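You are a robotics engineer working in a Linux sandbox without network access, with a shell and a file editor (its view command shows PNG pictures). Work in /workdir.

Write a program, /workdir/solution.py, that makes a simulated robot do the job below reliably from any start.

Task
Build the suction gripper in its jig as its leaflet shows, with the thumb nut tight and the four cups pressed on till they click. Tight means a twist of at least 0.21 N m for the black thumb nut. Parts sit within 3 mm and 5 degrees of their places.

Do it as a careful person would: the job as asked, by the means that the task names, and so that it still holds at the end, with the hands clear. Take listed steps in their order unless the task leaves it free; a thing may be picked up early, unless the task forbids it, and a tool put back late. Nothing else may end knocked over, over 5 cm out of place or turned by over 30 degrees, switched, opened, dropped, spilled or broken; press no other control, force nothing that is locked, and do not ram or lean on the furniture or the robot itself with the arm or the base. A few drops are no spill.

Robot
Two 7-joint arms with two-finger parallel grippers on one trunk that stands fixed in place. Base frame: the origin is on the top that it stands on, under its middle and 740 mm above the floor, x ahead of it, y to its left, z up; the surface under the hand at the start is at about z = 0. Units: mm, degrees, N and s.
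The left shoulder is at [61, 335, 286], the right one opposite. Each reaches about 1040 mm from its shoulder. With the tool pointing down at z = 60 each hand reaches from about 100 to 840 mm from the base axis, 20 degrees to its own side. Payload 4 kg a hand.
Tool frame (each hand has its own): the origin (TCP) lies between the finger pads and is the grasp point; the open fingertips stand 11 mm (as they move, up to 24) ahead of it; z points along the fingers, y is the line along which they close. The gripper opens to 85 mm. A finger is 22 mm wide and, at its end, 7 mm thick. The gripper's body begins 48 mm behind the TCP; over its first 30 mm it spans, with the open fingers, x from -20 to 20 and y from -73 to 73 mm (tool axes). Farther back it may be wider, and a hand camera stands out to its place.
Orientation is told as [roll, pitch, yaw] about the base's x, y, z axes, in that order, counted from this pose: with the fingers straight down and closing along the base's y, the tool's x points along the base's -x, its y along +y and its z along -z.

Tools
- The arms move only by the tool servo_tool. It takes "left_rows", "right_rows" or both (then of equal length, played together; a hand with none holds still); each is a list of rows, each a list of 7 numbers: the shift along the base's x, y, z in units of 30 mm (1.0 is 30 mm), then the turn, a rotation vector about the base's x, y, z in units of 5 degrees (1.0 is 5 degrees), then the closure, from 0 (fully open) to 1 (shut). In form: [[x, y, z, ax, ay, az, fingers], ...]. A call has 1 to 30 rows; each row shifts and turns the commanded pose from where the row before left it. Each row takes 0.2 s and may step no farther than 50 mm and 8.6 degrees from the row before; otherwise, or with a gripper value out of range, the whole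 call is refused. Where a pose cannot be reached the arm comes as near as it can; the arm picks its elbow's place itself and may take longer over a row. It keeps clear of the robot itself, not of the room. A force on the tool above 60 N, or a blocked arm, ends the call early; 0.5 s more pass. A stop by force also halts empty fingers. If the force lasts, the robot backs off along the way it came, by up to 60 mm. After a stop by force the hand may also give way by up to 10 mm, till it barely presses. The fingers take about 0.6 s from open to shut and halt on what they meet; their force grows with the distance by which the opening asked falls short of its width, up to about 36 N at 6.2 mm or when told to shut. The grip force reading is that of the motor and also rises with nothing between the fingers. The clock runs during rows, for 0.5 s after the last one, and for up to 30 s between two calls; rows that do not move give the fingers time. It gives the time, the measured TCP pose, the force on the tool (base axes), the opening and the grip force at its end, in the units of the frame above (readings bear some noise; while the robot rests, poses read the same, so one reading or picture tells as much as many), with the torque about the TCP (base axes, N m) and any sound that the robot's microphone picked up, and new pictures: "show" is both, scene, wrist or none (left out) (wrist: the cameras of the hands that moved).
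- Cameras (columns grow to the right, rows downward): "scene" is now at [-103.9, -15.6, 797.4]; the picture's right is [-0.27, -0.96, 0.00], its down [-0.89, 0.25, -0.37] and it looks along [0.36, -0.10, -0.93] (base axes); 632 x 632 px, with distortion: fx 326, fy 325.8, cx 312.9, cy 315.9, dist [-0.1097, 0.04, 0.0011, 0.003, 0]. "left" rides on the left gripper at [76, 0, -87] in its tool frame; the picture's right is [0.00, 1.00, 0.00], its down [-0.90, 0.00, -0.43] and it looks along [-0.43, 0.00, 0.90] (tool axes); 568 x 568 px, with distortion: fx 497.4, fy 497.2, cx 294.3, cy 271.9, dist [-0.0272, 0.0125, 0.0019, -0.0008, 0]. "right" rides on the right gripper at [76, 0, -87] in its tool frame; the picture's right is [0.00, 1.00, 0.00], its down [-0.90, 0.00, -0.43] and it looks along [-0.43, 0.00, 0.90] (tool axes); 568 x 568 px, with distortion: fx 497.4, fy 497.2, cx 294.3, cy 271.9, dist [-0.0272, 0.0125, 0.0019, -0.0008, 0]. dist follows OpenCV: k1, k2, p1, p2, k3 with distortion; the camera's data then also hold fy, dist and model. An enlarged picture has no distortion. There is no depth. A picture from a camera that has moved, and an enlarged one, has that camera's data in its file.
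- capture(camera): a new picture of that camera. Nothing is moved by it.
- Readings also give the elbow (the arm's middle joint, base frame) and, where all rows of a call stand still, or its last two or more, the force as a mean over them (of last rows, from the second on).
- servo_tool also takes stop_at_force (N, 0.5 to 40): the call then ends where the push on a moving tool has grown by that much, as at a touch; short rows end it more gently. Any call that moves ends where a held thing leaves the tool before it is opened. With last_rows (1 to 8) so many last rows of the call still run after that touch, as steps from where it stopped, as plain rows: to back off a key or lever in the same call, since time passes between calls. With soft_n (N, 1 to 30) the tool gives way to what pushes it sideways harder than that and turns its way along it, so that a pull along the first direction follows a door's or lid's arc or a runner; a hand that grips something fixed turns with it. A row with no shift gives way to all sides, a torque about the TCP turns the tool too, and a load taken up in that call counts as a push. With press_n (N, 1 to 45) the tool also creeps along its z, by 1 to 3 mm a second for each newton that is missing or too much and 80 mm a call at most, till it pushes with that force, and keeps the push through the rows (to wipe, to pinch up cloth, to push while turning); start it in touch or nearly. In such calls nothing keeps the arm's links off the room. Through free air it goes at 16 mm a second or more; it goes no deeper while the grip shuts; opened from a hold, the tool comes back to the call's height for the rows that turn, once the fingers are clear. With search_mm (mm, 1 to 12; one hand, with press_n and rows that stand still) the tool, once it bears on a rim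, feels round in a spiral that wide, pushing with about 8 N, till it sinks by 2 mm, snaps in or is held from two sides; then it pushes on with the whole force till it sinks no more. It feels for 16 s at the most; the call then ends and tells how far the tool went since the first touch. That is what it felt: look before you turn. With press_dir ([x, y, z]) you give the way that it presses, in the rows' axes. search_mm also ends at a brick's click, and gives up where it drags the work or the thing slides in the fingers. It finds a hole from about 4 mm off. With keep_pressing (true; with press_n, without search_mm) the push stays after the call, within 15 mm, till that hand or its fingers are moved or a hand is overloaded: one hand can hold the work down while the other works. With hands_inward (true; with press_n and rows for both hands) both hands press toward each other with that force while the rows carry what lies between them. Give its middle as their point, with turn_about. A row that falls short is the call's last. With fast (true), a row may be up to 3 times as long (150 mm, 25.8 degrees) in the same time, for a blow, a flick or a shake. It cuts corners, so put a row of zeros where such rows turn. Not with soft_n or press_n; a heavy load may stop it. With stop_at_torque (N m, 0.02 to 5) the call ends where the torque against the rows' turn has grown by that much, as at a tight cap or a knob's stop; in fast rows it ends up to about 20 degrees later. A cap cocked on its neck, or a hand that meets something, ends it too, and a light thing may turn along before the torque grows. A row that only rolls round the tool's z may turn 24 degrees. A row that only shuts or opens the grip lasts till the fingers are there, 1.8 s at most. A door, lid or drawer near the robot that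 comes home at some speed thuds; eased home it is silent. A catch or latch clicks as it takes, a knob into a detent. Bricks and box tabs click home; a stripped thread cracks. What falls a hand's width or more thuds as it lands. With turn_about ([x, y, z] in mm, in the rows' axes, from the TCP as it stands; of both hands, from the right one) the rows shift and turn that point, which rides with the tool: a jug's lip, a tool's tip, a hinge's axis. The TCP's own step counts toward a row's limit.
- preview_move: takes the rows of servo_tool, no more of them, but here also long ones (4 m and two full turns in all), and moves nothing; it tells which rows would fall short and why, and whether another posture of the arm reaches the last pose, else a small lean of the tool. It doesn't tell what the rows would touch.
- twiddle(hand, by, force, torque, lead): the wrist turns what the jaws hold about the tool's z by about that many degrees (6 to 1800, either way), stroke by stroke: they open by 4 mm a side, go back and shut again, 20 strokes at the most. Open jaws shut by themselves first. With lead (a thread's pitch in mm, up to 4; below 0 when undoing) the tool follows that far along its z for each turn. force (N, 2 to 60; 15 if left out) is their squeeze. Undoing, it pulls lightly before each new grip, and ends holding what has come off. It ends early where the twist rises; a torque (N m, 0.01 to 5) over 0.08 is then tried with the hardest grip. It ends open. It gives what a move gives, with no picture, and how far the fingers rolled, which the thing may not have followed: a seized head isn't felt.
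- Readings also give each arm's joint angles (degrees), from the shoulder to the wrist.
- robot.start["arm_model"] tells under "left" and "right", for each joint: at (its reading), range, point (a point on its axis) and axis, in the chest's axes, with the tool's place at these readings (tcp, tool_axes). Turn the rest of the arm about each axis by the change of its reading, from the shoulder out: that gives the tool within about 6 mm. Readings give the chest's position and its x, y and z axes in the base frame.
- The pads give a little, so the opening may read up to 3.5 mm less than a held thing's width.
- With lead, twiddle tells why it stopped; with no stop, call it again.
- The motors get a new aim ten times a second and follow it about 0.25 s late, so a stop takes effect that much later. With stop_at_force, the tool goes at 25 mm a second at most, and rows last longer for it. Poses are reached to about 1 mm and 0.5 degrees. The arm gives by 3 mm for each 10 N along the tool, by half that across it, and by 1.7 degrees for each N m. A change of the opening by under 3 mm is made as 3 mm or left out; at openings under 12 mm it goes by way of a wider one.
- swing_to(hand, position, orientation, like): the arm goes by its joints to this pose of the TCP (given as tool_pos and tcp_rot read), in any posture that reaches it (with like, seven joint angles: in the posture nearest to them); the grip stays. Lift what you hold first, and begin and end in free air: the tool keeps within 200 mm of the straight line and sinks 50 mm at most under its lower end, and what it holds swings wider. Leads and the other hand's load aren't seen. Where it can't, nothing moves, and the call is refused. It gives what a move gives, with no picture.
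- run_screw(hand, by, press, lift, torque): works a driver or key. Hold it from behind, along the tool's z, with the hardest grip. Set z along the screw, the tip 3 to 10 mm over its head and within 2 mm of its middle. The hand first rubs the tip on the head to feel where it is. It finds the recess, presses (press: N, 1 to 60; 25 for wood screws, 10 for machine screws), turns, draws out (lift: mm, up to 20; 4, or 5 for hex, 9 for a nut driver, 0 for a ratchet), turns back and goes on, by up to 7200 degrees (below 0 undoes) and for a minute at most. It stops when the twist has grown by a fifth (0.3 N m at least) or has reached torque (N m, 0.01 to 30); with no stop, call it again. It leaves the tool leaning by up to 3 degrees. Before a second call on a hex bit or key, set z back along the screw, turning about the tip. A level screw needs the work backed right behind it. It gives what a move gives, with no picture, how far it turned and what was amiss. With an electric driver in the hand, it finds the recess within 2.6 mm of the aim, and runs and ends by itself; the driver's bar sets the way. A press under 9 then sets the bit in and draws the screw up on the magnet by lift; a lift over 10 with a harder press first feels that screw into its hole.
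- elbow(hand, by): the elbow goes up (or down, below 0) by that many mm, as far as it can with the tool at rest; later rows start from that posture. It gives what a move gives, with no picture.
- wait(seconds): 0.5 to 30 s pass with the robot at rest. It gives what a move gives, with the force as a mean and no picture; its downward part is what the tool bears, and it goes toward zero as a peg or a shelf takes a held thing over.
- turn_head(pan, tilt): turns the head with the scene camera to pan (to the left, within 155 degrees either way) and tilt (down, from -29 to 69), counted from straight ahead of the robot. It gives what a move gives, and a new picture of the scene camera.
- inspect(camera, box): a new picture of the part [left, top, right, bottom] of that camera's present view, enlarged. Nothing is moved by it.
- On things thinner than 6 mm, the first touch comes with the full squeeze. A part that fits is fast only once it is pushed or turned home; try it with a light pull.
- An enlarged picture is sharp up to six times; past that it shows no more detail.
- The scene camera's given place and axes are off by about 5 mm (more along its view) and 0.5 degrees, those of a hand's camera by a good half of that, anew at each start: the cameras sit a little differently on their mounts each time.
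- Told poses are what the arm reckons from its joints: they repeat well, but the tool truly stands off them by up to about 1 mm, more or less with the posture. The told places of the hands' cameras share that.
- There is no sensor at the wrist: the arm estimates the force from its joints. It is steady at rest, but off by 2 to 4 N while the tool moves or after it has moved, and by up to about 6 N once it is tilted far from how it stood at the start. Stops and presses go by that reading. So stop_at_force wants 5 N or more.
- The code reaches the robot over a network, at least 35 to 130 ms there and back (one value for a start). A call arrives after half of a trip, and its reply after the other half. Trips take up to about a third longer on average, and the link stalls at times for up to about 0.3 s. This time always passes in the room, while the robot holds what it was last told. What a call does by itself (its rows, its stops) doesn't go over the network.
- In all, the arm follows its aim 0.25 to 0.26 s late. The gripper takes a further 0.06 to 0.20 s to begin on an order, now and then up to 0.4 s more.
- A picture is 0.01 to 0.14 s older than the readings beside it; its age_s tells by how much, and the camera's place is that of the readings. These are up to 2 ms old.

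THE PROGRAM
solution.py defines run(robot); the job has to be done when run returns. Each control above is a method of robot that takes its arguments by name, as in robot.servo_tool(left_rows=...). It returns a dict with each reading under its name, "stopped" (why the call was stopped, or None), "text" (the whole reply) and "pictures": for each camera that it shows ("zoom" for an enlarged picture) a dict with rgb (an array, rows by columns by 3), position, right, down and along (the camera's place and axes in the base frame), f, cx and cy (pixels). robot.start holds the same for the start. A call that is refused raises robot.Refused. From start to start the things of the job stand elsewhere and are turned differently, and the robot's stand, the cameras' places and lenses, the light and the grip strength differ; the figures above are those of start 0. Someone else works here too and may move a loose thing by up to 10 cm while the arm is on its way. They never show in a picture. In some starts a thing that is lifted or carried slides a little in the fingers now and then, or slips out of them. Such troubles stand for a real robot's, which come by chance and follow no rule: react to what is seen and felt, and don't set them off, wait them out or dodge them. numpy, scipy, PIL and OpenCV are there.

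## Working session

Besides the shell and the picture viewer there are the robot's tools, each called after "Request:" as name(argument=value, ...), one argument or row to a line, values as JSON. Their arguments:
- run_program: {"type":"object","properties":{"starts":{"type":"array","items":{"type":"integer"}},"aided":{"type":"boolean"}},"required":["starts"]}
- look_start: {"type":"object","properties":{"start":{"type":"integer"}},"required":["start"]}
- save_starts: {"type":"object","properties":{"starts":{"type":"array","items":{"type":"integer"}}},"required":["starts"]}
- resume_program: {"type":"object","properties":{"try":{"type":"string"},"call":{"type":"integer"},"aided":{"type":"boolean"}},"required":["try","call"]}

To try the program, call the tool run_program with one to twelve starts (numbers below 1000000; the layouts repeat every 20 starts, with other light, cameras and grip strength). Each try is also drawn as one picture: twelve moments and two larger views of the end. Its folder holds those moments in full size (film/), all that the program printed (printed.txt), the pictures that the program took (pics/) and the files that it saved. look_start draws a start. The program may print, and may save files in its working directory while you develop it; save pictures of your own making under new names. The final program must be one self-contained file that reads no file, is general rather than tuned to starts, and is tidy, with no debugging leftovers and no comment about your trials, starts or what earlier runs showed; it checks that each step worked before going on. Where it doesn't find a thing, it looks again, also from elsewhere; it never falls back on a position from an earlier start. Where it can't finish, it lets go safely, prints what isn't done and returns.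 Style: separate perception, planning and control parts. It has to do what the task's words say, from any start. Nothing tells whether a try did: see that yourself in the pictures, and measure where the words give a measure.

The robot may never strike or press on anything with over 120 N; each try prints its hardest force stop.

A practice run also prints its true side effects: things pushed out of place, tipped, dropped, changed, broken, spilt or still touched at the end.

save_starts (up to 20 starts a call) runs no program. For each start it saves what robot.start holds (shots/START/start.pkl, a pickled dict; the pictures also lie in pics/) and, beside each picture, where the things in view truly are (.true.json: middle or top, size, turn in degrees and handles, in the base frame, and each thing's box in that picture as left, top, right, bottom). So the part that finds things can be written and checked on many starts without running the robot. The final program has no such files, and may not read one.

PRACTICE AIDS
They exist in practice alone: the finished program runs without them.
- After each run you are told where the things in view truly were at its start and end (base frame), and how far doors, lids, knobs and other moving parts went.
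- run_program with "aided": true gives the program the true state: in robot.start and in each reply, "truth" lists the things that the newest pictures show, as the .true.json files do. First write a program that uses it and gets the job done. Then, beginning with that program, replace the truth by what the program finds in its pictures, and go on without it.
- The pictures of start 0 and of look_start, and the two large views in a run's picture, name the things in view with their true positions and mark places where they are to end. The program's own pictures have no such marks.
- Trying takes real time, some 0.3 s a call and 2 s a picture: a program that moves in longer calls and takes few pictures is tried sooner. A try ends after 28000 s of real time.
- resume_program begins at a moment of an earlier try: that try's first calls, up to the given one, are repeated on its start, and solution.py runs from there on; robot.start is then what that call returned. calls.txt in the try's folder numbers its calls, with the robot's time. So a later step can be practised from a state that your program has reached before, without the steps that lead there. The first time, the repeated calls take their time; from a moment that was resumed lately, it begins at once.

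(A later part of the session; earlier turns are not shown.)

```bash
cd /workdir; cat src/00_head.py src/30_plan.py
```

```text
"""Builds the suction gripper in its jig.

The file has five parts: geometry (poses and the shapes of the kit), perception
(pictures to poses), planning (grasps and paths), control (one arm) and the job.
Units are mm, degrees and N; a pose is a 4 x 4 matrix in the base frame.
"""
import copy
import heapq
import math
from collections import Counter
from dataclasses import dataclass, replace
from functools import cached_property
from itertools import chain, cycle, islice, product

import cv2
import numpy as np
from numpy.linalg import inv, norm
from scipy.ndimage import gaussian_filter1d, median_filter
from scipy.optimize import least_squares
from scipy.spatial import cKDTree
from scipy.spatial.transform import Rotation

# =============================================================================
# Geometry
# =============================================================================

UP = np.array([0.0, 0.0, 1.0])


def shift(x=0.0, y=0.0, z=0.0):
    pose = np.eye(4)
    pose[:3, 3] = x, y, z
    return pose


def turn(x=0.0, y=0.0, z=0.0):
    """The pose of a rotation vector."""
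    pose = np.eye(4)
    pose[:3, :3] = cv2.Rodrigues(np.radians([x, y, z]))[0]
    return pose


def twist(six):
    return shift(*six[:3]) @ turn(*six[3:])


def flat(x, y, yaw=0.0, z=0.0):
    return shift(x, y, z) @ turn(z=yaw)


def apply(pose, points):
    return np.asarray(points, float) @ pose[:3, :3].T + pose[:3, 3]


def rotation_vector(pose):
    return Rotation.from_matrix(pose[:3, :3]).as_rotvec(degrees=True)


def rigid(pose):
    """The nearest pose without stretch."""
    return shift(*pose[:3, 3]) @ turn(*rotation_vector(pose))


def heading(pose):
    """The yaw of a pose whose y axis is about level."""
    return math.degrees(math.atan2(-pose[0, 1], pose[1, 1]))


def angle_between(a, b):
    return math.degrees(math.atan2(norm(np.cross(a, b)), np.dot(a, b)))


def tilt(pose):
    return angle_between(pose[:3, 2], UP)


def lean(tool):
    """How far a tool is from pointing straight down."""
    return 180.0 - tilt(tool)


def wrap(angle, period=360.0):
    return (angle + period / 2) % period - period / 2


def raised(pose, height):
    return shift(z=height) @ pose


def grid(*axes):
    return np.stack(np.meshgrid(*axes, indexing="ij"), -1).reshape(-1, len(axes))


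def span(half, step):
    count = int(half / step)
    return np.arange(-count, count + 1) * step


TOOL_DOWN = turn(y=180.0)


def tool_pose(position, yaw=0.0, pitch=0.0):
    """A tool pose; at yaw 0 the camera is on the robot's side, a pitch over 0 lowers it."""
    return flat(position[0], position[1], yaw, position[2]) @ turn(y=-pitch) @ TOOL_DOWN


# =============================================================================
# Planning
# =============================================================================

@dataclass(frozen=True, eq=False)
class Grip:
    """Where the pads meet a part: at the frame's origin, closing along its y."""
    frame: np.ndarray
    width: float
    face: np.ndarray        # points of the part, 1 mm apart, that a pad can bear on
    cost: float


def grip_at(frame, width, across, heights, cost=0.0):
    """A grip on a face that spans these ranges of the frame's x and z."""
    face = grid(np.arange(across[0], across[1] + 0.5), [0.0], np.arange(heights[0], heights[1] + 0.5))
    return Grip(frame, width, apply(frame, face), cost + width / 10)


def all_round(width, height, heights):
    return [grip_at(flat(0, 0, yaw, height), width, (0, 0), np.subtract(heights, height))
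            for yaw in range(0, 360, 15)]


def on_its_side(kind, height):
    """Grips by the ends or aslant, which get a round part away from what it has rolled against."""
    grips = []
    for slant, cost in ((90, 10.0), (30, 55.0), (60, 55.0), (120, 55.0), (150, 55.0)):
        frame = shift(z=height) @ turn(x=slant)
        _, across, along = apply(inv(frame), kind.shape.skin).T
        across = across[np.abs(along) < 11]
        middle = frame @ shift(y=(across.min() + across.max()) / 2)
        grips.append(grip_at(middle, np.ptp(across), (-2, 2), (-2, 2), cost))
    return grips


def along_bar(*distances):
    """Grips beside a bar's notch: across its width, and across its thickness for one on its side."""
    grips = []
    for distance, end, yaw in product(distances, (1, -1), (0, 180)):
        cost = (distance - distances[0]) / 2
        place = flat(end * distance, 0, yaw)
        grips.append(grip_at(raised(place, 10.5), 22.0, (-10, 10), (-10, 3), cost))
        grips.append(grip_at(raised(place, 7.0) @ turn(x=90), 14.0, (-10, 10), (-10, 10), cost))
    return grips


GRIPS = {
    HUB: [grip_at(flat(0, 0, yaw, 18.0), width, (-20, 20), (-17, 4))
          for width, yaw in ((42, 0), (42, 180), (56, 90), (56, 270))],
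    HOLDER: all_round(20.0, 19.0, (1, 21)) + all_round(20.0, 13.0, (1, 21))[::12] + on_its_side(HOLDER, 11.0),
    LONG_ARM: along_bar(41.0, 55.0, 68.0),
    SHORT_ARM: along_bar(36.0, 52.0),
    DISC: all_round(34.0, 10.5, (1, 8)) + on_its_side(DISC, 4.5),
    NUT: all_round(28.0, 12.0, (5, 13)) + on_its_side(NUT, 8.0),
    CUP: all_round(32.0, 18.0, (13, 29)) + on_its_side(CUP, 17.0),
}


@dataclass(frozen=True, eq=False)
class Step:
    """A part's place in the jig."""
    kind: Kind
    seat: np.ndarray
    entry: float            # how far above its seat it first meets anything
    rest: float = 0.0       # and how far above it a light push leaves it

    @property
    def is_fastened(self):
        return self.kind in (NUT, CUP)

    def covers(self, other):
        shape, (x, y, z) = self.kind.shape, (inv(self.seat) @ other.seat)[:3, 3]
        return z < 0 and abs(x) < shape.high[0] and abs(y) < shape.high[1]


STEPS = ([Step(HUB, flat(0, 0, 0, 10), 7.0)]
         + [Step(HOLDER, flat(x, y, 0, 10), 8.0) for x, y in RING_PLACES]
         + [Step(LONG_ARM, flat(0, 0, 0, 32), 39.0), Step(SHORT_ARM, flat(0, 0, 90, 32), 36.0),
            Step(DISC, flat(0, 0, 0, 46), 25.0), Step(NUT, flat(0, 0, 0, 55), 16.0, 7.5)]
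         + [Step(CUP, flat(x, y, 0, 46), 10.0, 2.0) for x, y in RING_PLACES])

OPEN_BY = (18.0, 9.0)   # the opening beyond a part's width on the way down to it, roomy and tight
RELEASE_BY = 10.0       # and on the way up from it
PITCHES = range(-60, 41, 10)    # of the tool at a grasp
PAD_OFFSETS = ((0.0, 0.0), (0.0, 3.0), (6.0, 0.0), (-6.0, 0.0))     # aside and up
BITE = 8.0              # how far the fingertips go past a grip's point
FLOOR_GAP = 2.5         # under the fingertips
LOOK_HEIGHT = 90.0      # above a grasp, for the first look
LAST_STRETCH = 30.0     # and for the second
VIEW_DISTANCE = 150.0   # of the TCP from a place that it examines
CARRY_HEIGHT = 88.0     # of a carried part's underside
HOVER_GAP = 6.0         # above a part's entry, for the last look
LEAST_CLEARANCE = 1.5
EASY_GRASP = 62.0       # a grasp that costs more is a last resort


@dataclass
class Route:
    poses: list
    postures: list = None   # the joint angles at each pose, if the arm is to go by its joints


class Reach:
    """One arm's kinematics, near enough to plan with."""

    UPPER_ARM, FOREARM, HAND = 420.8, 314.4, 309.5
    NEAREST, FARTHEST = 262.0, 712.0    # of the wrist from the shoulder
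    MOST_BEND, MOST_ROLL = 106.0, 148.0  # of the last two joints
    ARM_RANGE = ((-175, -126, -175, 5), (175, 126, 175, 142))

    def __init__(self, shoulder):
        self.shoulder = np.array(shoulder, float)
        self.side = side = 1 if shoulder[1] > 0 else -1
        self.senses = np.array([-side, 1, side, 1, side, 1, side])

    def to_wrist(self, tool):
        return tool[:3, 3] - self.HAND * tool[:3, 2] - self.shoulder

    def bearing(self, tool):
        x, y, _ = self.to_wrist(tool)
        return math.degrees(math.atan2(y, x))

    def roll(self, tool):
        """The angle of the last joint for a tool that is about upright."""
        return wrap(180 + self.side * (self.bearing(tool) - heading(tool)))

    def upright_at(self, place, roll):
        """The upright tool pose at a place with the last joint at this angle, or as near as is easy."""
        return tool_pose(place, self.bearing(tool_pose(place)) + self.side * (180 - np.clip(roll, -135, 135)))

    def in_the_aisle(self, y, height, roll):
        """An upright pose between the robot's stands and the leaflets, where the hand can turn freely."""
        in_reach = np.clip(y, self.shoulder[1] - 580, self.shoulder[1] + 580)
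        return self.upright_at((300.0, in_reach, height), roll)

    def tool_at(self, posture):
        a, b, c, d, e, f, g = posture * self.senses
        return (flat(*self.shoulder[:2], a, self.shoulder[2]) @ turn(y=b) @ flat(0, 0, c, self.UPPER_ARM)
                @ turn(y=d) @ flat(0, 0, e, self.FOREARM) @ turn(y=f) @ flat(0, 0, g + 180, self.HAND))

    def posture(self, tool):
        """The joint angles for a pose, with the elbow up and the forearm twisted least."""
        (x, y, z), upper, fore = self.to_wrist(tool), self.UPPER_ARM, self.FOREARM
        cosine = (x * x + y * y + z * z - upper ** 2 - fore ** 2) / (2 * upper * fore)
        elbow = math.acos(min(max(cosine, -1), 1))
        lift = (math.atan2(math.hypot(x, y), z)
                - math.atan2(fore * math.sin(elbow), upper + fore * math.cos(elbow)))
        bearing, lift, elbow = np.degrees([math.atan2(y, x), lift, elbow])
        hand = turn(y=-lift - elbow) @ turn(z=-bearing) @ tool
        swivel = wrap(math.degrees(math.atan2(hand[1, 2], hand[0, 2])), 180)
        hand = turn(z=-swivel) @ hand
        bend, roll = np.degrees(np.arctan2([hand[0, 2], -hand[1, 0]], [hand[2, 2], -hand[1, 1]]))
        return np.array([bearing, lift, 0.0, elbow, swivel, bend, roll]) * self.senses

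    def strain(self, *tools):
        """The cost of the worst of the poses: 0 for an easy one, infinite out of reach."""
        worst = 0.0
        for tool in tools:
            stretch, (swivel, bend, roll) = norm(self.to_wrist(tool)), np.abs(self.posture(tool)[4:])
            if not self.NEAREST < stretch < self.FARTHEST or bend > self.MOST_BEND or roll > self.MOST_ROLL:
                return math.inf
            worst = max(worst, max(roll - 110, 0) / 8 + max(300 - stretch, stretch - 670, 0) / 8
                        + max(20 - bend, 0) / 4 + (swivel / 35) ** 2)
        return worst

    def glide(self, start, goal, start_roll=None, lag=1.0):
        """Poses between two about upright ones that keep off the shoulder and the last joint's stop.

        With a lag over 1 the tool turns late on the way, under 1 early.
        """
        rolls = [self.roll(start), self.roll(goal)]
        if start_roll is not None:
            rolls[0] = start_roll + wrap(rolls[0] - start_roll)
        yaws = [self.bearing(tool) + self.side * (180 - roll) for tool, roll in zip((start, goal), rolls)]
        leans = [rotation_vector(turn(z=-yaw) @ tool @ TOOL_DOWN) for tool, yaw in zip((start, goal), yaws)]
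        count = int(max(norm(goal[:3, 3] - start[:3, 3]) / 40,
                        math.hypot(yaws[1] - yaws[0], norm(leans[1] - leans[0])) / 7.5)) + 1
        poses = []
        for done in np.arange(1, count) / count:
            turned = done ** lag if lag >= 1 else 1 - (1 - done) ** (1 / lag)
            tool = (shift(*(start[:3, 3] + done * (goal[:3, 3] - start[:3, 3])))
                    @ turn(z=yaws[0] + turned * (yaws[1] - yaws[0]))
                    @ turn(*(leans[0] + turned * (leans[1] - leans[0]))) @ TOOL_DOWN)
            poses.append(self.off_the_shoulder(tool))
        return poses + [goal]

    def off_the_shoulder(self, tool):
        wrist = self.to_wrist(tool)
        wanted = math.sqrt(max(self.NEAREST ** 2 - wrist[2] ** 2, 0.0))
        return shift(*(wrist[:2] * max(wanted / norm(wrist[:2]) - 1, 0.0))) @ tool

    def swing(self, start, posture, goals, bow=0.0):
        """The route through the goals on which the wrist's joints turn evenly and the TCP bows upward."""
        route = Route([], [])
        for goal in goals:
            change = self.posture(goal) - posture
            count = int(np.abs(change / (15, 15, 15, 15, 20, 15, 30)).max()) + 1
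            for done in np.arange(1, count) / count:
                place = start[:3, 3] + done * (goal - start)[:3, 3] + bow * math.sin(math.pi * done) * UP
                route.postures.append(self.brought_to(place, posture + done * change))
                route.poses.append(self.tool_at(route.postures[-1]))
            start, posture = goal, posture + change
            route.poses.append(start)
            route.postures.append(posture)
        return route

    def brought_to(self, place, posture):
        """The nearest posture with the same wrist angles that has the TCP at a place."""
        def miss(arm):
            tool = self.tool_at(np.r_[arm, posture[4:]])
            return np.r_[tool[:3, 3] - place, (arm - posture[:4]) * (1, 1, 3, 1)]

        arm = least_squares(miss, np.clip(posture[:4], *self.ARM_RANGE), bounds=self.ARM_RANGE).x
        return np.r_[arm, posture[4:]]


BODY_CORNERS = np.vstack([grid(*box.T) for box in hand_boxes(20.0)[:3]])


def body_height(tool):
    """How far the gripper's body and its camera are above the bench."""
    return apply(tool, BODY_CORNERS)[:, 2].min()


class Room:
    """Points on everything that a hand and its load have to keep clear of."""

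    def __init__(self, clouds):
        self.points = np.vstack(clouds)
        self.tree = cKDTree(self.points)

    def hand_clearance(self, tool, opening):
        near = self.points[self.tree.query_ball_point(apply(tool, (0, 0, -150)), 230.0)]
        inside = apply(inv(tool), near)
        gaps = [norm(np.maximum(low - inside, 0) + np.maximum(inside - high, 0), axis=1).min(initial=50.0)
                for low, high in hand_boxes(opening)]
        return min(*gaps, body_height(tool))

    def grasp_clearance(self, plan):
        """The least gap round the hand on its way down to a plan's grasp, and as it shuts there."""
        gap = self.hand_clearance(plan.grasp, plan.grip.width - 4)
        for height in np.linspace(0.0, LOOK_HEIGHT, 4):
            gap = gap and min(gap, self.hand_clearance(backed_off(plan.grasp, height), plan.opening))
        return gap

    def load_clearance(self, thing):
        return float(min(self.tree.query(thing.skin, distance_upper_bound=50.0)[0].min(), 50.0))

    def route_clearance(self, poses, opening, load=None):
        """The least gap on a route, under 0 the more it touches; load is a thing in the tool's frame."""
        gaps = [self.hand_clearance(tool, opening) for tool in poses]
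        if load is not None:
            gaps += [min(self.load_clearance(thing), thing.bottom) for thing in map(load.moved, poses)]
        return min(gaps) - 2.0 * sum(gap <= 0 for gap in gaps)


class Bench:
    """What is known of where things are, and of the steps that are done."""

    def __init__(self, shoulders):
        self.stands = MAST_FOOT + [MAST]
        for x, y, z in shoulders:
< truncated lines 370-442 >
...numerate(places)
                if index < len(news) or all(norm(place - other) > 35 for other in places[:index])]

    def lost_at(self, kind, place):
        return [thing for thing in self.lost if thing.kind is kind and norm((thing.middle - place)[:2]) < 20]

    def on_its_pin(self, step):
        """The loose part, if there is one, that sits on the stud or pin to which a step fastens it."""
        for thing in self.loose:
            miss = thing.middle - self.at_seat(step).middle
            is_there = norm(miss[:2]) < 3 and miss[2] < step.rest + 3
            if thing.kind is step.kind and is_there and tilt(thing.pose) < 10:
                return thing
        return None

    def is_over_jig(self, points):
        return np.all(np.abs(apply(inv(self.jig.pose), points)[..., :2]) < JIG.shape.high[:2], -1).any()

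    def to_move(self, kind):
        """Groups of loose parts to take: first those on the jig or on each other, then those of a kind.

        While none of the kind is known, the toppled parts stand for it, as one may hide it.
        """
        strays = [thing for thing in self.loose if thing.bottom > 4 or self.is_over_jig(thing.skin)]
        due = ([thing for thing in best_first(self.loose) if thing.kind is kind]
               or [thing for thing in self.loose if tilt(thing.pose) > 5])
        groups = sorted(strays, key=lambda thing: -thing.bottom), sorted(due, key=turns_to_upright)
        return [group + self.neighbours(group) for group in groups if group]

    def neighbours(self, things):
        room = Room([thing.skin for thing in things])
        gaps = {other: room.load_clearance(other) for other in self.loose if other not in things}
        return sorted((other for other in gaps if gaps[other] < 45), key=gaps.get)

    def doubt(self, kind, hand, grasp):
        """The cost of a grasp for being like those that went wrong."""
        changes = [inv(grasp) @ tool for *who, tool in self.failed if who == [kind, hand]]
        alike = [norm(change[:3, 3]) < 25 and np.trace(change) > 3.85 for change in changes]
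        return 3.0 * len(changes) + 15.0 * sum(alike)

    def room(self, but=None):
        return Room([thing.skin for thing in self.known if thing is not but] + self.stands + [self.clutter])

    def over_jig(self, reach, roll, height=190.0):
        return reach.upright_at(self.jig.pose[:3, 3] + height * UP, roll)

    def routes(self, reach, start, posture, goal):
        """Ways to a pose, the most direct first; a hand that leans or is turned over goes by its joints."""
        height, roll = max(160.0, start[2, 3], goal[2, 3]), posture[6]
        ends = (start, roll), (goal, reach.posture(goal)[6])
        detours = [[reach.in_the_aisle(tool[1, 3], height, angle) for tool, angle in ends],
                   [self.over_jig(reach, angle, height) for _, angle in ends]]
        if max(lean(start), lean(goal)) < 13 and abs(posture[4]) < 70 and posture[5] > 0:
            yield from (Route(reach.glide(start, goal, roll, lag)) for lag in (1.0, 3.0, 1 / 3))
            yield from (Route(reach.glide(start, a, roll) + reach.glide(a, b) + reach.glide(b, goal))
                        for a, b in detours)
        yield from (reach.swing(start, posture, [goal], bow) for bow in (30.0, 100.0))
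        yield from (reach.swing(start, posture, [*detour, goal], 30.0) for detour in detours)

    def route(self, reach, start, posture, goal, opening, load=None):
        """The first roomy way to a pose, else the roomiest, and its least gap."""
        room, best = self.room(), None
        enough = min(room.route_clearance([start, goal], opening, load) - 1, 15.0)
        for route in self.routes(reach, start, posture, goal):
            gap = room.route_clearance(route.poses, opening, load)
            if best is None or gap > best[1] + 1:
                best = route, gap
            if gap > enough:
                break
        return best

    def free_spots(self, room):
        """Places on the bench round the jig that are well apart, roomiest first."""
        places = grid(np.arange(160.0, 440.0, 15.0), self.jig.pose[1, 3] + span(255.0, 15.0), [8.0])
        gaps, spots = room.tree.query(places)[0], []
        for index in np.argsort(-gaps):
            if gaps[index] > 35 and all(norm(places[index] - spot) > 40 for spot in spots):
                spots.append(places[index])
        return spots[:20]

    def sweep(self, kind, stagger):
        """Places that cover the bench, first those near a lost part and those that the head doesn't see."""
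        places = grid(np.arange(25.0, 560.0, 130.0), self.jig.pose[1, 3] + span(520.0, 130.0), [15.0])
        places[:, :2] += stagger
        lost = self.last_places(kind)

        def remoteness(place):
            unseen = np.count_nonzero(np.abs(self.unseen - place).max(1) < 65)
            return min(norm(place - other) for other in lost or [self.jig.middle]) - 30 * math.sqrt(unseen)

        return lost[:2] + sorted(filter(on_bench, places), key=remoteness)


def crowding(clearance):
    """The cost of a small gap."""
    return math.inf if clearance < LEAST_CLEARANCE else max(14.0 - clearance, 0.0) ** 2 / 5


def cheapest_first(options, further_cost, limit=math.inf):
    """The items of (cost, item) pairs under a limit, by their whole cost; its dear part is reckoned late."""
    queue = [(cost, True, index) for index, (cost, _) in enumerate(options)]
    heapq.heapify(queue)
    while queue and queue[0][0] < limit:
        cost, is_partial, index = heapq.heappop(queue)
        if is_partial:
            heapq.heappush(queue, (cost + further_cost(options[index][1]), False, index))
        else:
            yield options[index][1]


def viewpoints(place, reach, room):
    """Up to three tool poses from which a hand's camera sees a place from different sides."""
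    options, chosen = [], []
    for yaw, pitch in product(range(0, 360, 20), (0, -20, 15, -40)):
        tool = tool_pose(place, yaw, pitch) @ shift(z=-VIEW_DISTANCE)
        cost = reach.strain(tool) + abs(pitch) / 5
        if cost < math.inf and room.hand_clearance(tool, 85.0) > 20:
            options.append((cost, tool, apply(tool, HAND_CAMERA)))
    for _ in options[:3]:
        chosen.append(min(options, key=lambda option: option[0] - min(
            [norm(option[2] - other[2]) for other in chosen], default=0.0) / 8))
    return sorted((tool for _, tool, _ in chosen), key=reach.roll)


def turns_to_upright(thing):
    """How many quarter turns in the fingers a part needs to be upright."""
    if thing.kind in BARS and abs(thing.pose[2, 1]) > 0.7:
        return 2
    quarters = round(tilt(thing.pose) / 90)
    return quarters % 2 if thing.kind is DISC else quarters


def squared(thing):
    """The same part, with its y axis level if it is round, and right side up if it is the disc."""
    pose = thing.pose
    if thing.kind is DISC and pose[2, 2] < 0:
        pose = pose @ shift(z=DISC.shape.high[2]) @ turn(x=180)
    if not thing.kind.yaw_step:
        pose = pose @ turn(z=math.degrees(math.atan2(pose[2, 1], pose[2, 0])))
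    return Thing(thing.kind, pose, thing.score)


def rests(kind, grip):
    """The part as it can lie on the bench with a grip's closing line level."""
    things = [Thing(kind, turn(y=angle) @ inv(grip.frame)) for angle in (0, 90, 180, 270)]
    return [thing.moved(shift(*-thing.middle[:2], -thing.bottom))
            for thing in things if abs(wrap(tilt(thing.pose), 90)) < 1]


def tip_height(tool, width):
    """How far the fingertips are above the bench, also once they have let go of something this wide."""
    spread = width / 2 + 16
    return apply(tool, grid((-11, 11), (-spread, spread), [finger_reach(width)]))[:, 2].min()


def held(thing, grip, pitch, rest=None, aside=0.0, lift=0.0):
    """A part as a grip holds it, in the tool's frame; the tool leans by pitch about its closing line.

    The pads' middles pass the grip's point by aside. The fingertips keep off the floor, also
    where the part is to rest, and by lift more.
    """
    frame, tip = thing.pose @ grip.frame, finger_reach(grip.width)
    slope = math.degrees(math.asin(np.clip(frame[2, 1], -1, 1)))
    tool = (shift(*frame[:3, 3]) @ turn(z=heading(frame)) @ turn(x=slope) @ turn(y=-pitch) @ TOOL_DOWN
            @ shift(aside, 0.0, BITE - tip))
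    load = inv(tool) @ thing.pose
    for lying, extra in ((thing, lift), (rest or thing, 0.0)):
        tool = lying.pose @ inv(load)
        lack = lying.bottom + FLOOR_GAP - tip_height(tool, grip.width)
        load = inv(raised(tool, max(lack, 0.0) + extra)) @ lying.pose
    return Thing(thing.kind, load)


def contact(load, grip):
    """About how many mm of a held part the pads bear on; what lies near their rim counts less."""
    x, _, z = apply(load.pose, grip.face).T
    depth = np.minimum(11 - np.abs(x), 18 - np.abs(z - finger_reach(grip.width) + 18))
    return np.clip(depth / 4, 0, 1).sum()


def backed_off(grasp, height=LOOK_HEIGHT):
    """A pose on the way from a grasp: straight up at first, then back along the fingers."""
    rise = min(height, LAST_STRETCH)
    return raised(grasp, rise) @ shift(z=(height - rise) / grasp[2, 2])


def carrying(tool, load):
    """The same pose at the height at which a load is carried; a bar's far end may droop."""
    return raised(tool, CARRY_HEIGHT + 20.0 * (load.kind in BARS) - load.moved(tool).bottom)


def alike_poses(kind, pose):
    """The poses in which a part is the same as in this one."""
    return [pose @ turn(z=yaw) for yaw in range(0, 360, 180 if kind.yaw_step else 15)]


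@dataclass
class Plan:
    """How one hand takes a part, and where the part then goes."""
    hand: str
    thing: Thing
    grip: Grip
    load: Thing             # the part in the tool's frame
    opening: float          # on the way down
    rest: Thing             # the part as it is to lie, at the origin
    goal: np.ndarray = None
    step: Step = None       # the step that this does, if the goal is a seat

    @property
    def grasp(self):
        return self.thing.pose @ inv(self.load.pose)


class Planner:
    """Finds ways to move one part, among all else that is on the bench."""

    def __init__(self, bench, reaches, ready_hand, but=None):
        self.bench, self.reaches, self.ready_hand = bench, reaches, ready_hand
        self.room = bench.room(but)
        self.spots = bench.free_spots(self.room)

    def grasps(self, thing, turns, limit):
        """The ways to take a part that let it be set down so many turns from upright, easiest first."""
        options, itself = [], Room([thing.skin])
        for grip in GRIPS[thing.kind]:
            slope = abs((thing.pose @ grip.frame)[2, 1])
            wanted = [rest for rest in rests(thing.kind, grip) if turns_to_upright(rest) == turns]
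            for rest, pitch, (aside, lift) in product(wanted if slope < 0.6 else [], PITCHES, PAD_OFFSETS):
                load = held(thing, grip, pitch, rest, aside, lift)
                grasp, release = thing.pose @ inv(load.pose), rest.pose @ inv(load.pose)
                touch = contact(load, grip)
                if touch < 2.5 or lean(release) > 65:
                    continue
                out_of_sight = thing.kind in BARS and load.middle[0] < 0
                cost = (0.4 * (abs(pitch) + lean(release)) + 30 * slope + 0.7 * abs(aside) + 3 * lift
                        + 3 * max(7 - touch, 0) + grip.cost + crowding(body_height(release))
                        + 50 * out_of_sight)
                for hand, reach in self.reaches.items():
                    effort = (reach.strain(grasp, backed_off(grasp)) + abs(reach.roll(grasp)) / 100
                              + 2.0 * (hand != self.ready_hand) + self.bench.doubt(thing.kind, hand, grasp))
                    for margin in OPEN_BY:
                        plan = Plan(hand, thing, grip, load, grip.width + margin, rest)
                        options.append((cost + effort + OPEN_BY[0] - margin, plan))

        def tightness(plan):
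            fits = itself.hand_clearance(plan.grasp, plan.opening) > LEAST_CLEARANCE
            return crowding(self.room.grasp_clearance(plan)) if fits else math.inf

        return cheapest_first(options, tightness, limit)

    def goals(self, plan, poses, on_bench=False):
        """The poses to which a plan's load can be brought, easiest first."""
        reach, load, options = self.reaches[plan.hand], plan.load, []
        for pose in poses:
            tool = pose @ inv(load.pose)
            cost = reach.strain(tool)
            if cost < math.inf:
                cost = max(cost, reach.strain(carrying(tool, load)))
                options.append((cost + abs(reach.roll(tool) - reach.roll(plan.grasp)) / 100, pose))

        def tightness(pose):
            gap = self.room.hand_clearance(pose @ inv(load.pose), plan.grip.width + RELEASE_BY)
            if not on_bench:
                return crowding(gap + 4.0)
            load_gap = self.room.load_clearance(Thing(load.kind, pose))
            return crowding(gap / 1.5 - 2.0) + crowding(load_gap / 3 - 1.0)

        return cheapest_first(options, tightness)

    def seats(self, plan, step):
        return self.goals(plan, alike_poses(step.kind, self.bench.at_seat(step).pose))

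    def places(self, plan):
        """The poses on the bench in which a plan's load can be set down."""
        poses = [flat(x, y, yaw) @ plan.rest.pose for x, y, _ in self.spots for yaw in range(0, 360, 20)]
        return self.goals(plan, poses, on_bench=True)

    def seatings(self, thing, step, limit):
        """The ways to bring a part straight to its seat."""
        if thing.kind is step.kind and tilt(thing.pose) < 20:
            for plan in self.grasps(thing, 0, limit):
                if lean(inv(plan.load.pose)) < 25:
                    plan.goal, plan.step = next(self.seats(plan, step), None), step
                    if plan.goal is not None:
                        yield plan

    def shifts(self, thing, turns, limit):
        """The ways to lay a part on a free spot so many turns from upright, such that it can be turned on."""
        for plan in islice(self.grasps(thing, turns, limit), 12):
            for goal in islice(self.places(plan), 12):
                if turns == 0 or self.can_turn(squared(Thing(thing.kind, goal)), turns - 1, limit - 5):
                    plan.goal = goal
                    yield plan
                    break

    def can_turn(self, thing, turns, limit):
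        plans = islice(self.grasps(thing, turns, limit), 3)
        return any(next(self.places(plan), None) is not None for plan in plans)

    def ways(self, thing, step, limit):
        """Plans for a part, first those that get it farthest: to its seat, more upright, or just aside."""
        thing.pose = squared(thing).pose
        yield from self.seatings(thing, step, limit)
        for turns in range(turns_to_upright(thing) + 1):
            yield from self.shifts(thing, turns, limit)
```

```bash
cd /workdir; sed -n 255,345p src/30_plan.py; cat src/10_shapes.py
```

```text
        if load is not None:
            gaps += [min(self.load_clearance(thing), thing.bottom) for thing in map(load.moved, poses)]
        return min(gaps) - 2.0 * sum(gap <= 0 for gap in gaps)


class Bench:
    """What is known of where things are, and of the steps that are done."""

    def __init__(self, shoulders):
        self.stands = MAST_FOOT + [MAST]
        for x, y, z in shoulders:
            self.stands += [column_points(x, y, POST_RADIUS, 0.0, z - JOINT_RADIUS),
                            column_points(x, y, JOINT_RADIUS, z - JOINT_RADIUS, z + JOINT_RADIUS)]
        self.clutter = np.zeros((0, 3))
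        self.unseen = np.zeros((0, 3))      # places, 10 mm apart, that the head doesn't see
        self.jig = None
        self.loose, self.done = [], []
        self.lost = []      # parts that have gone from where they were last known to be
        self.failed = []    # the kind, hand and grasp of each move that went wrong

    def at_seat(self, step):
        return Thing(step.kind, self.jig.pose @ step.seat)

    @property
    def seated(self):
        return [self.at_seat(step) for step in self.done]

    @property
    def known(self):
        return [self.jig] + self.seated + self.loose

    @property
    def to_do(self):
        return [step for step in STEPS if step not in self.done]

    @property
    def unsecured(self):
        """The steps that are done, but whose parts could still be knocked out."""
        return [step for step in self.done
                if not step.is_fastened and not any(other.covers(step) for other in self.done)]

    def out_of_place(self, steps, views):
        """Those of the steps whose parts the views don't show in their seats."""
        def all_but(step):
            return [self.jig] + [self.at_seat(other) for other in self.done if other is not step]

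        return [step for step in steps if not is_in_place(views, self.at_seat(step), all_but(step))]

    def wanted(self):
        """How many parts of each kind are still to go in, the easiest to tell first."""
        kinds = [step.kind for step in self.to_do]
        return {kind: kinds.count(kind) for kind in (CUP, HOLDER, LONG_ARM, SHORT_ARM, NUT, HUB, DISC)}

    def has_loose(self, kind):
        return any(thing.kind is kind for thing in self.loose)

    def lacks(self, kind):
        return sum(thing.kind is kind for thing in self.loose) < self.wanted()[kind]

    def lose(self, thing):
        self.loose = [other for other in self.loose if other is not thing]
        self.lost.append(thing)

    def add(self, thing):
        """Notes a part that was found; one that is about upright on the bench is so exactly."""
        if thing is not None:
            thing = squared(thing)
            if tilt(thing.pose) < 6 and thing.bottom < 3 and not self.is_over_jig(thing.skin):
                thing.pose = flat(*thing.pose[:2, 3], heading(thing.pose))
            self.loose.append(thing)
            self.lost = [other for other in self.lost if self.lacks(other.kind)]

    def last_places(self, kind):
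        """Where parts of a kind were lost, the latest first."""
        return [thing.middle * (1, 1, 0) + 15 * UP for thing in self.lost[::-1] if thing.kind is kind]

    def leads(self, kind, news, spots):
        """Places to look for a part: where one has turned up or was lost, patches of its colour, the jig."""
        places = news + self.last_places(kind)
        if len(places) > len(news):
            spots = sorted(spots, key=lambda spot: norm(spot - places[len(news)]))[:4]
            spots += list(apply(self.jig.pose, [(45, 0, 20), (-45, 0, 20), (0, 0, 60)]))
            places += sorted(spots, key=lambda spot: norm(spot - places[len(news)]))
        return [place for index, place in enumerate(places)
                if index < len(news) or all(norm(place - other) > 35 for other in places[:index])]

    def lost_at(self, kind, place):
        return [thing for thing in self.lost if thing.kind is kind and norm((thing.middle - place)[:2]) < 20]

    def on_its_pin(self, step):
        """The loose part, if there is one, that sits on the stud or pin to which a step fastens it."""


def outline_of(x0, y0, x1, y1, z):
    corners = [(x0, y0, z), (x1, y0, z), (x1, y1, z), (x0, y1, z)]
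    return [(corners[i - 1], corners[i]) for i in range(4)]


def posts_of(x0, y0, x1, y1, z0, z1):
    return [((x, y, z0), (x, y, z1)) for x in (x0, x1) for y in (y0, y1)]


def line_points(a, b, step):
    """Points along a line, each with its direction."""
    a, b = np.array(a, float), np.array(b, float)
    count = max(1, round(norm(b - a) / step))
    points = a + np.outer((np.arange(count) + 0.5) / count, b - a)
    return np.hstack([points, np.tile((b - a) / norm(b - a), (count, 1))])


def ring_points(x, y, z, radius, step):
    """Points round a level circle, each with its direction."""
    count = max(12, round(2 * np.pi * radius / step))
    angle = (np.arange(count) + 0.5) * 2 * np.pi / count
    cos, sin, level = np.cos(angle), np.sin(angle), np.zeros(count)
    return np.column_stack([x + radius * cos, y + radius * sin, z + level, -sin, cos, level])


class Shape:
    """A solid of boxes and turned bodies less bores, with the edges that pictures show of it.

    A box is (low corner, high corner), a turned body (x, y, [(radius, z), ...]), a bore
    (x, y, radius, floor) and a ring (x, y, z, radius).
    """

    SIGHT_STEPS = np.concatenate([np.arange(0.4, 4.0, 0.6), np.arange(4.0, 60.0, 2.5)])

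    def __init__(self, boxes=(), turned=(), bores=(), lines=(), rings=(), step=1.5):
        self.boxes = [np.sort(np.array(box, float), axis=0) for box in boxes]
        self.turned = [(x, y, np.array(profile, float)) for x, y, profile in turned]
        self.bores, self.step = bores, step
        self.walls = [(x, y, low, high) for x, y, profile in self.turned
                      for low, high in zip(profile, profile[1:]) if high[1] - low[1] > 2.5]
        self.creases = np.vstack([np.zeros((0, 6))] + [line_points(*l, step) for l in lines]
                                 + [ring_points(*r, step) for r in rings])
        self.pieces = [grid(*box.T) for box in self.boxes]
        self.pieces += [np.vstack([ring_points(x, y, z, r, 3.0)[:, :3] for r, z in pair])
                        for x, y, profile in self.turned for pair in zip(profile, profile[1:])]
        corners = np.vstack(self.pieces)
        self.low, self.high = corners.min(0), corners.max(0)
        self.middle = (self.low + self.high) / 2

    def contains(self, points, margin=0.1):
        x, y, z = np.moveaxis(points, -1, 0)
        inside = np.zeros(x.shape, bool)
        for low, high in self.boxes:
            inside |= np.all((points > low + margin) & (points < high - margin), -1)
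        for cx, cy, profile in self.turned:
            radius = np.interp(z, profile[:, 1], profile[:, 0]) - margin
            inside |= ((z > profile[0, 1] + margin) & (z < profile[-1, 1] - margin)
                       & (np.hypot(x - cx, y - cy) < radius))
        for cx, cy, radius, floor in self.bores:
            inside &= (np.hypot(x - cx, y - cy) > radius + margin) | (z < floor - margin)
        return inside

    def in_sight(self, points, eye, margin=0.1):
        """Which points the shape doesn't hide from an eye."""
        sight = (eye - points) / norm(eye - points, axis=1, keepdims=True)
        rays = points[:, None] + sight[:, None] * self.SIGHT_STEPS[:, None]
        return ~self.contains(rays, margin).any(1)

    def edges(self, eye):
        """The edge points seen from an eye in the shape's frame, and their directions."""
        found = [self.creases]
        for x, y, (r0, z0), (r1, z1) in self.walls:
            radius_at_eye = r0 + (r1 - r0) * (eye[2] - z0) / (z1 - z0)
            cosine = radius_at_eye / max(math.hypot(eye[0] - x, eye[1] - y), 1e-6)
            if abs(cosine) < 0.98:
                for side in (-1, 1):
                    angle = math.atan2(eye[1] - y, eye[0] - x) + side * math.acos(cosine)
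                    cos, sin = math.cos(angle), math.sin(angle)
                    found.append(line_points((x + r0 * cos, y + r0 * sin, z0),
                                             (x + r1 * cos, y + r1 * sin, z1), self.step))
        found = np.vstack(found)
        found = found[self.in_sight(found[:, :3], eye)]
        return found[:, :3], found[:, 3:]

    @cached_property
    def skin(self):
        """Points spread over the surface."""
        found = []
        for low, high in self.boxes:
            axes = [np.linspace(a, b, int((b - a) / 5) + 2) for a, b in zip(low, high)]
            points = grid(*axes)
            found.append(points[np.any(np.isclose(points, low) | np.isclose(points, high), 1)])
        for x, y, profile in self.turned:
            for low, high in zip(profile, profile[1:]):
                for radius, z in np.linspace(low, high, int(norm(high - low) / 5) + 2):
                    found.append(ring_points(x, y, z, radius, 5.0)[:, :3])
        return np.vstack(found)


RING_PLACES = [(66.0, 0.0), (-66.0, 0.0), (0.0, 50.0), (0.0, -50.0)]
CORNERS = [(1, 1), (1, -1), (-1, 1), (-1, -1)]


def jig_shape():
    outer, inner, plate, frame, ring = (33.04, 26.06), (28.63, 21.58), 10.0, 16.3, 18.1
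    boxes = [((-90, -72, 0), (90, 72, plate))]
    for side in (-1, 1):
        boxes.append(((-outer[0], side * inner[1], 0), (outer[0], side * outer[1], frame)))
        boxes.append(((side * inner[0], -outer[1], 0), (side * outer[0], outer[1], frame)))
    lines = outline_of(-89.64, -71.7, 89.64, 71.7, 8.6)
    for x, y in (outer, inner):
        lines += outline_of(-x, -y, x, y, plate) + outline_of(-x, -y, x, y, frame)
    circles = [(ring, 14.46), (plate, 14.46), (ring, 11.3), (16.5, 10.4), (plate, 10.4)]
    rings = [(x, y, z, radius) for x, y in RING_PLACES for z, radius in circles]
    rings += [(77.93 * i, 59.97 * j, 12.0, 3.76) for i, j in CORNERS]
    bores = [(x, y, radius, floor) for x, y in RING_PLACES for radius, floor in ((10.4, plate), (11.3, 16.5))]
    turned = [(x, y, [(14.46, plate - 1), (14.46, ring)]) for x, y in RING_PLACES]
    return Shape(boxes, turned, bores, lines, rings, step=2.5)


def hub_shape():
    x, y, body, top = 27.75, 20.75, 22.0, 28.0
    blocks = [(12.1 * i, 12.2 * j, x * i, y * j) for i, j in CORNERS]
    boxes = [((-x, -y, 0), (x, y, body))] + [((a, b, 0), (c, d, top)) for a, b, c, d in blocks]
    lines = outline_of(-x, -y, x, y, 0) + posts_of(-x, -y, x, y, 0, top)
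    lines += [line for block in blocks for line in outline_of(*block, top)]
    for side in (-1, 1):
        lines.append(((-12.1, side * y, body), (12.1, side * y, body)))
        lines.append(((side * x, -12.2, body), (side * x, 12.2, body)))
    stud = [(4.0, body), (4.0, 59.8), (3.0, 61.0)]
    return Shape(boxes, [(0, 0, stud)], lines=lines, rings=[(0, 0, 61.0, 3.0)])


def arm_shape(half_length, hole_place, notch_up):
    x, y, top, notch = half_length - 0.13, 10.86, 14.0, 11.55
    web = (0.0, 6.85) if notch_up else (7.15, top)
    whole, cut, floor = (0.0, top, web[1]) if notch_up else (top, 0.0, web[0])
    boxes = [((side * notch, -y, 0), (side * x, y, top)) for side in (-1, 1)]
    boxes.append(((-x, -y, web[0]), (x, y, web[1])))
    lines = (outline_of(notch, -y, x, y, cut) + outline_of(-x, -y, -notch, y, cut)
             + outline_of(-x, -y, x, y, whole) + outline_of(-notch, -y, notch, y, floor)
             + posts_of(-x, -y, x, y, 0, top) + posts_of(-notch, -y, notch, y, floor, cut))
    rings = [(side * hole_place, 0, z, 7.0) for side in (-1, 1) for z in (0, top)]
    rings += [(0, 0, z, 5.0) for z in web]
    bores = [(-hole_place, 0, 7.0, -1), (hole_place, 0, 7.0, -1), (0, 0, 5.0, -1)]
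    return Shape(boxes, (), bores, lines, rings, step=2.0)


def round_shape(profile, circles, bores=()):
    return Shape(turned=[(0, 0, profile)], bores=[(0, 0, *bore) for bore in bores],
                 rings=[(0, 0, z, radius) for radius, z in circles], step=1.0)


def holder_shape():
    profile = [(9.93, 0), (9.93, 21.3), (6.04, 21.31), (6.04, 43), (4.02, 46)]
    return round_shape(profile, [profile[0], profile[1], profile[3], profile[4], (1.93, 46)])


def disc_shape():
    profile = [(17, 0), (17, 8.55), (16.55, 9)]
    return round_shape(profile, [(17, 0.3), (16.8, 8.8), (4.9, 8.7), (4.9, 0.3)], [(4.9, -1)])


def nut_shape():
    profile = [(10, 0), (10, 4), (13.35, 4.01), (13.35, 13.7), (13.1, 14)]
    circles = [profile[0], (13.2, 4.01), profile[4], (4.3, 14), (4.3, 0)]
    return round_shape(profile, circles, [(4.3, -1)])


def cup_shape():
    profile = [(10.55, 0), (10.55, 10), (15.03, 14.4), (11.1, 17.5), (15.45, 21.4),
               (11.1, 23.9), (15.9, 30)]
    hollow = [(5.0, 24.4), (9.0, 25.8), (12.0, 27.4), (14.3, 29.2)]
    return round_shape(profile, profile[::2] + [(1.92, 24.5)], hollow)


def finger_reach(width):
    """How far the fingertips stand ahead of the TCP at this opening."""
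    return 24.3 - 57 * (1 - math.sqrt(1 - ((width / 2 - 5.5) / 57) ** 2))


def hand_boxes(width):
    """The fingers, the gripper's body and the camera, as boxes in the tool's frame."""
    tip, pad = finger_reach(width), width / 2
    boxes = [((-20, -50, -80), (20, 50, -48)), ((-46, -46, -360), (46, 46, -75)),
             ((40, -46, -125), (100, 46, -70))]
    for side in (-1, 1):
        boxes += [((-11, side * pad, tip - 7), (11, side * (pad + 7), tip)),
                  ((-11, side * pad, tip - 38), (11, side * (pad + 13), tip - 7)),
                  ((-20, side * pad, -70), (20, side * (pad + 31), tip - 36))]
    return [np.sort(np.array(box, float), axis=0) for box in boxes]


def column_points(x, y, radius, low, high):
    return np.vstack([ring_points(x, y, z, radius, 6.0)[:, :3] for z in np.arange(low, high, 8.0)])


HAND_CAMERA = (76.0, 0.0, -87.0)
POST_RADIUS, JOINT_RADIUS = 47.0, 68.0  # of the post that an arm stands on, and round its shoulder and elbow
MAST_FOOT = [column_points(0.0, 0.0, 51.0, 0.0, 70.0),
             grid(np.linspace(-60, 78, 18), np.linspace(-27, 27, 7), (82, 94, 106))]
MAST = np.vstack([column_points(-z / 6, 0.0, 36.0, z, z + 8.0) for z in range(110, 400, 10)])


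@dataclass(frozen=True, eq=False)
class Kind:
    """What is known of a thing beforehand."""
    name: str
    shape: Shape
    colour: str
    girth: float            # half the width of its outline
    least_score: float      # a fit that scores less is something else
    yaw_step: float = 0.0   # the step of a search through its yaw; 0 for round things


JIG = Kind("jig", jig_shape(), "pale", 72.0, 0.5, 3.0)
HUB = Kind("hub", hub_shape(), "pale", 22.0, 0.4, 6.0)
HOLDER = Kind("cup holder", holder_shape(), "brass", 10.0, 0.42)
LONG_ARM = Kind("long blue arm", arm_shape(79.0, 66.0, True), "blue", 12.0, 0.5, 3.0)
SHORT_ARM = Kind("short black arm", arm_shape(63.0, 50.0, False), "dark", 12.0, 0.5, 3.0)
DISC = Kind("clamp disc", disc_shape(), "pale", 16.0, 0.5)
NUT = Kind("thumb nut", nut_shape(), "dark", 14.0, 0.6)
CUP = Kind("suction cup", cup_shape(), "red", 16.0, 0.55)
BARS = (LONG_ARM, SHORT_ARM)


@dataclass(eq=False)
class Thing:
    kind: Kind
    pose: np.ndarray
    score: float = 0.0

    @property
    def middle(self):
        return apply(self.pose, self.kind.shape.middle)

    @property
    def skin(self):
        return apply(self.pose, self.kind.shape.skin)

    @property
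    def bottom(self):
        return self.skin[:, 2].min()

    @property
    def top(self):
        return self.skin[:, 2].max()

    def moved(self, motion):
        return Thing(self.kind, motion @ self.pose, self.score)

    def share_within(self, other, margin):
        """The share of its surface that lies deeper than margin inside another thing."""
        return other.kind.shape.contains(apply(inv(other.pose), self.skin), margin).mean()
```

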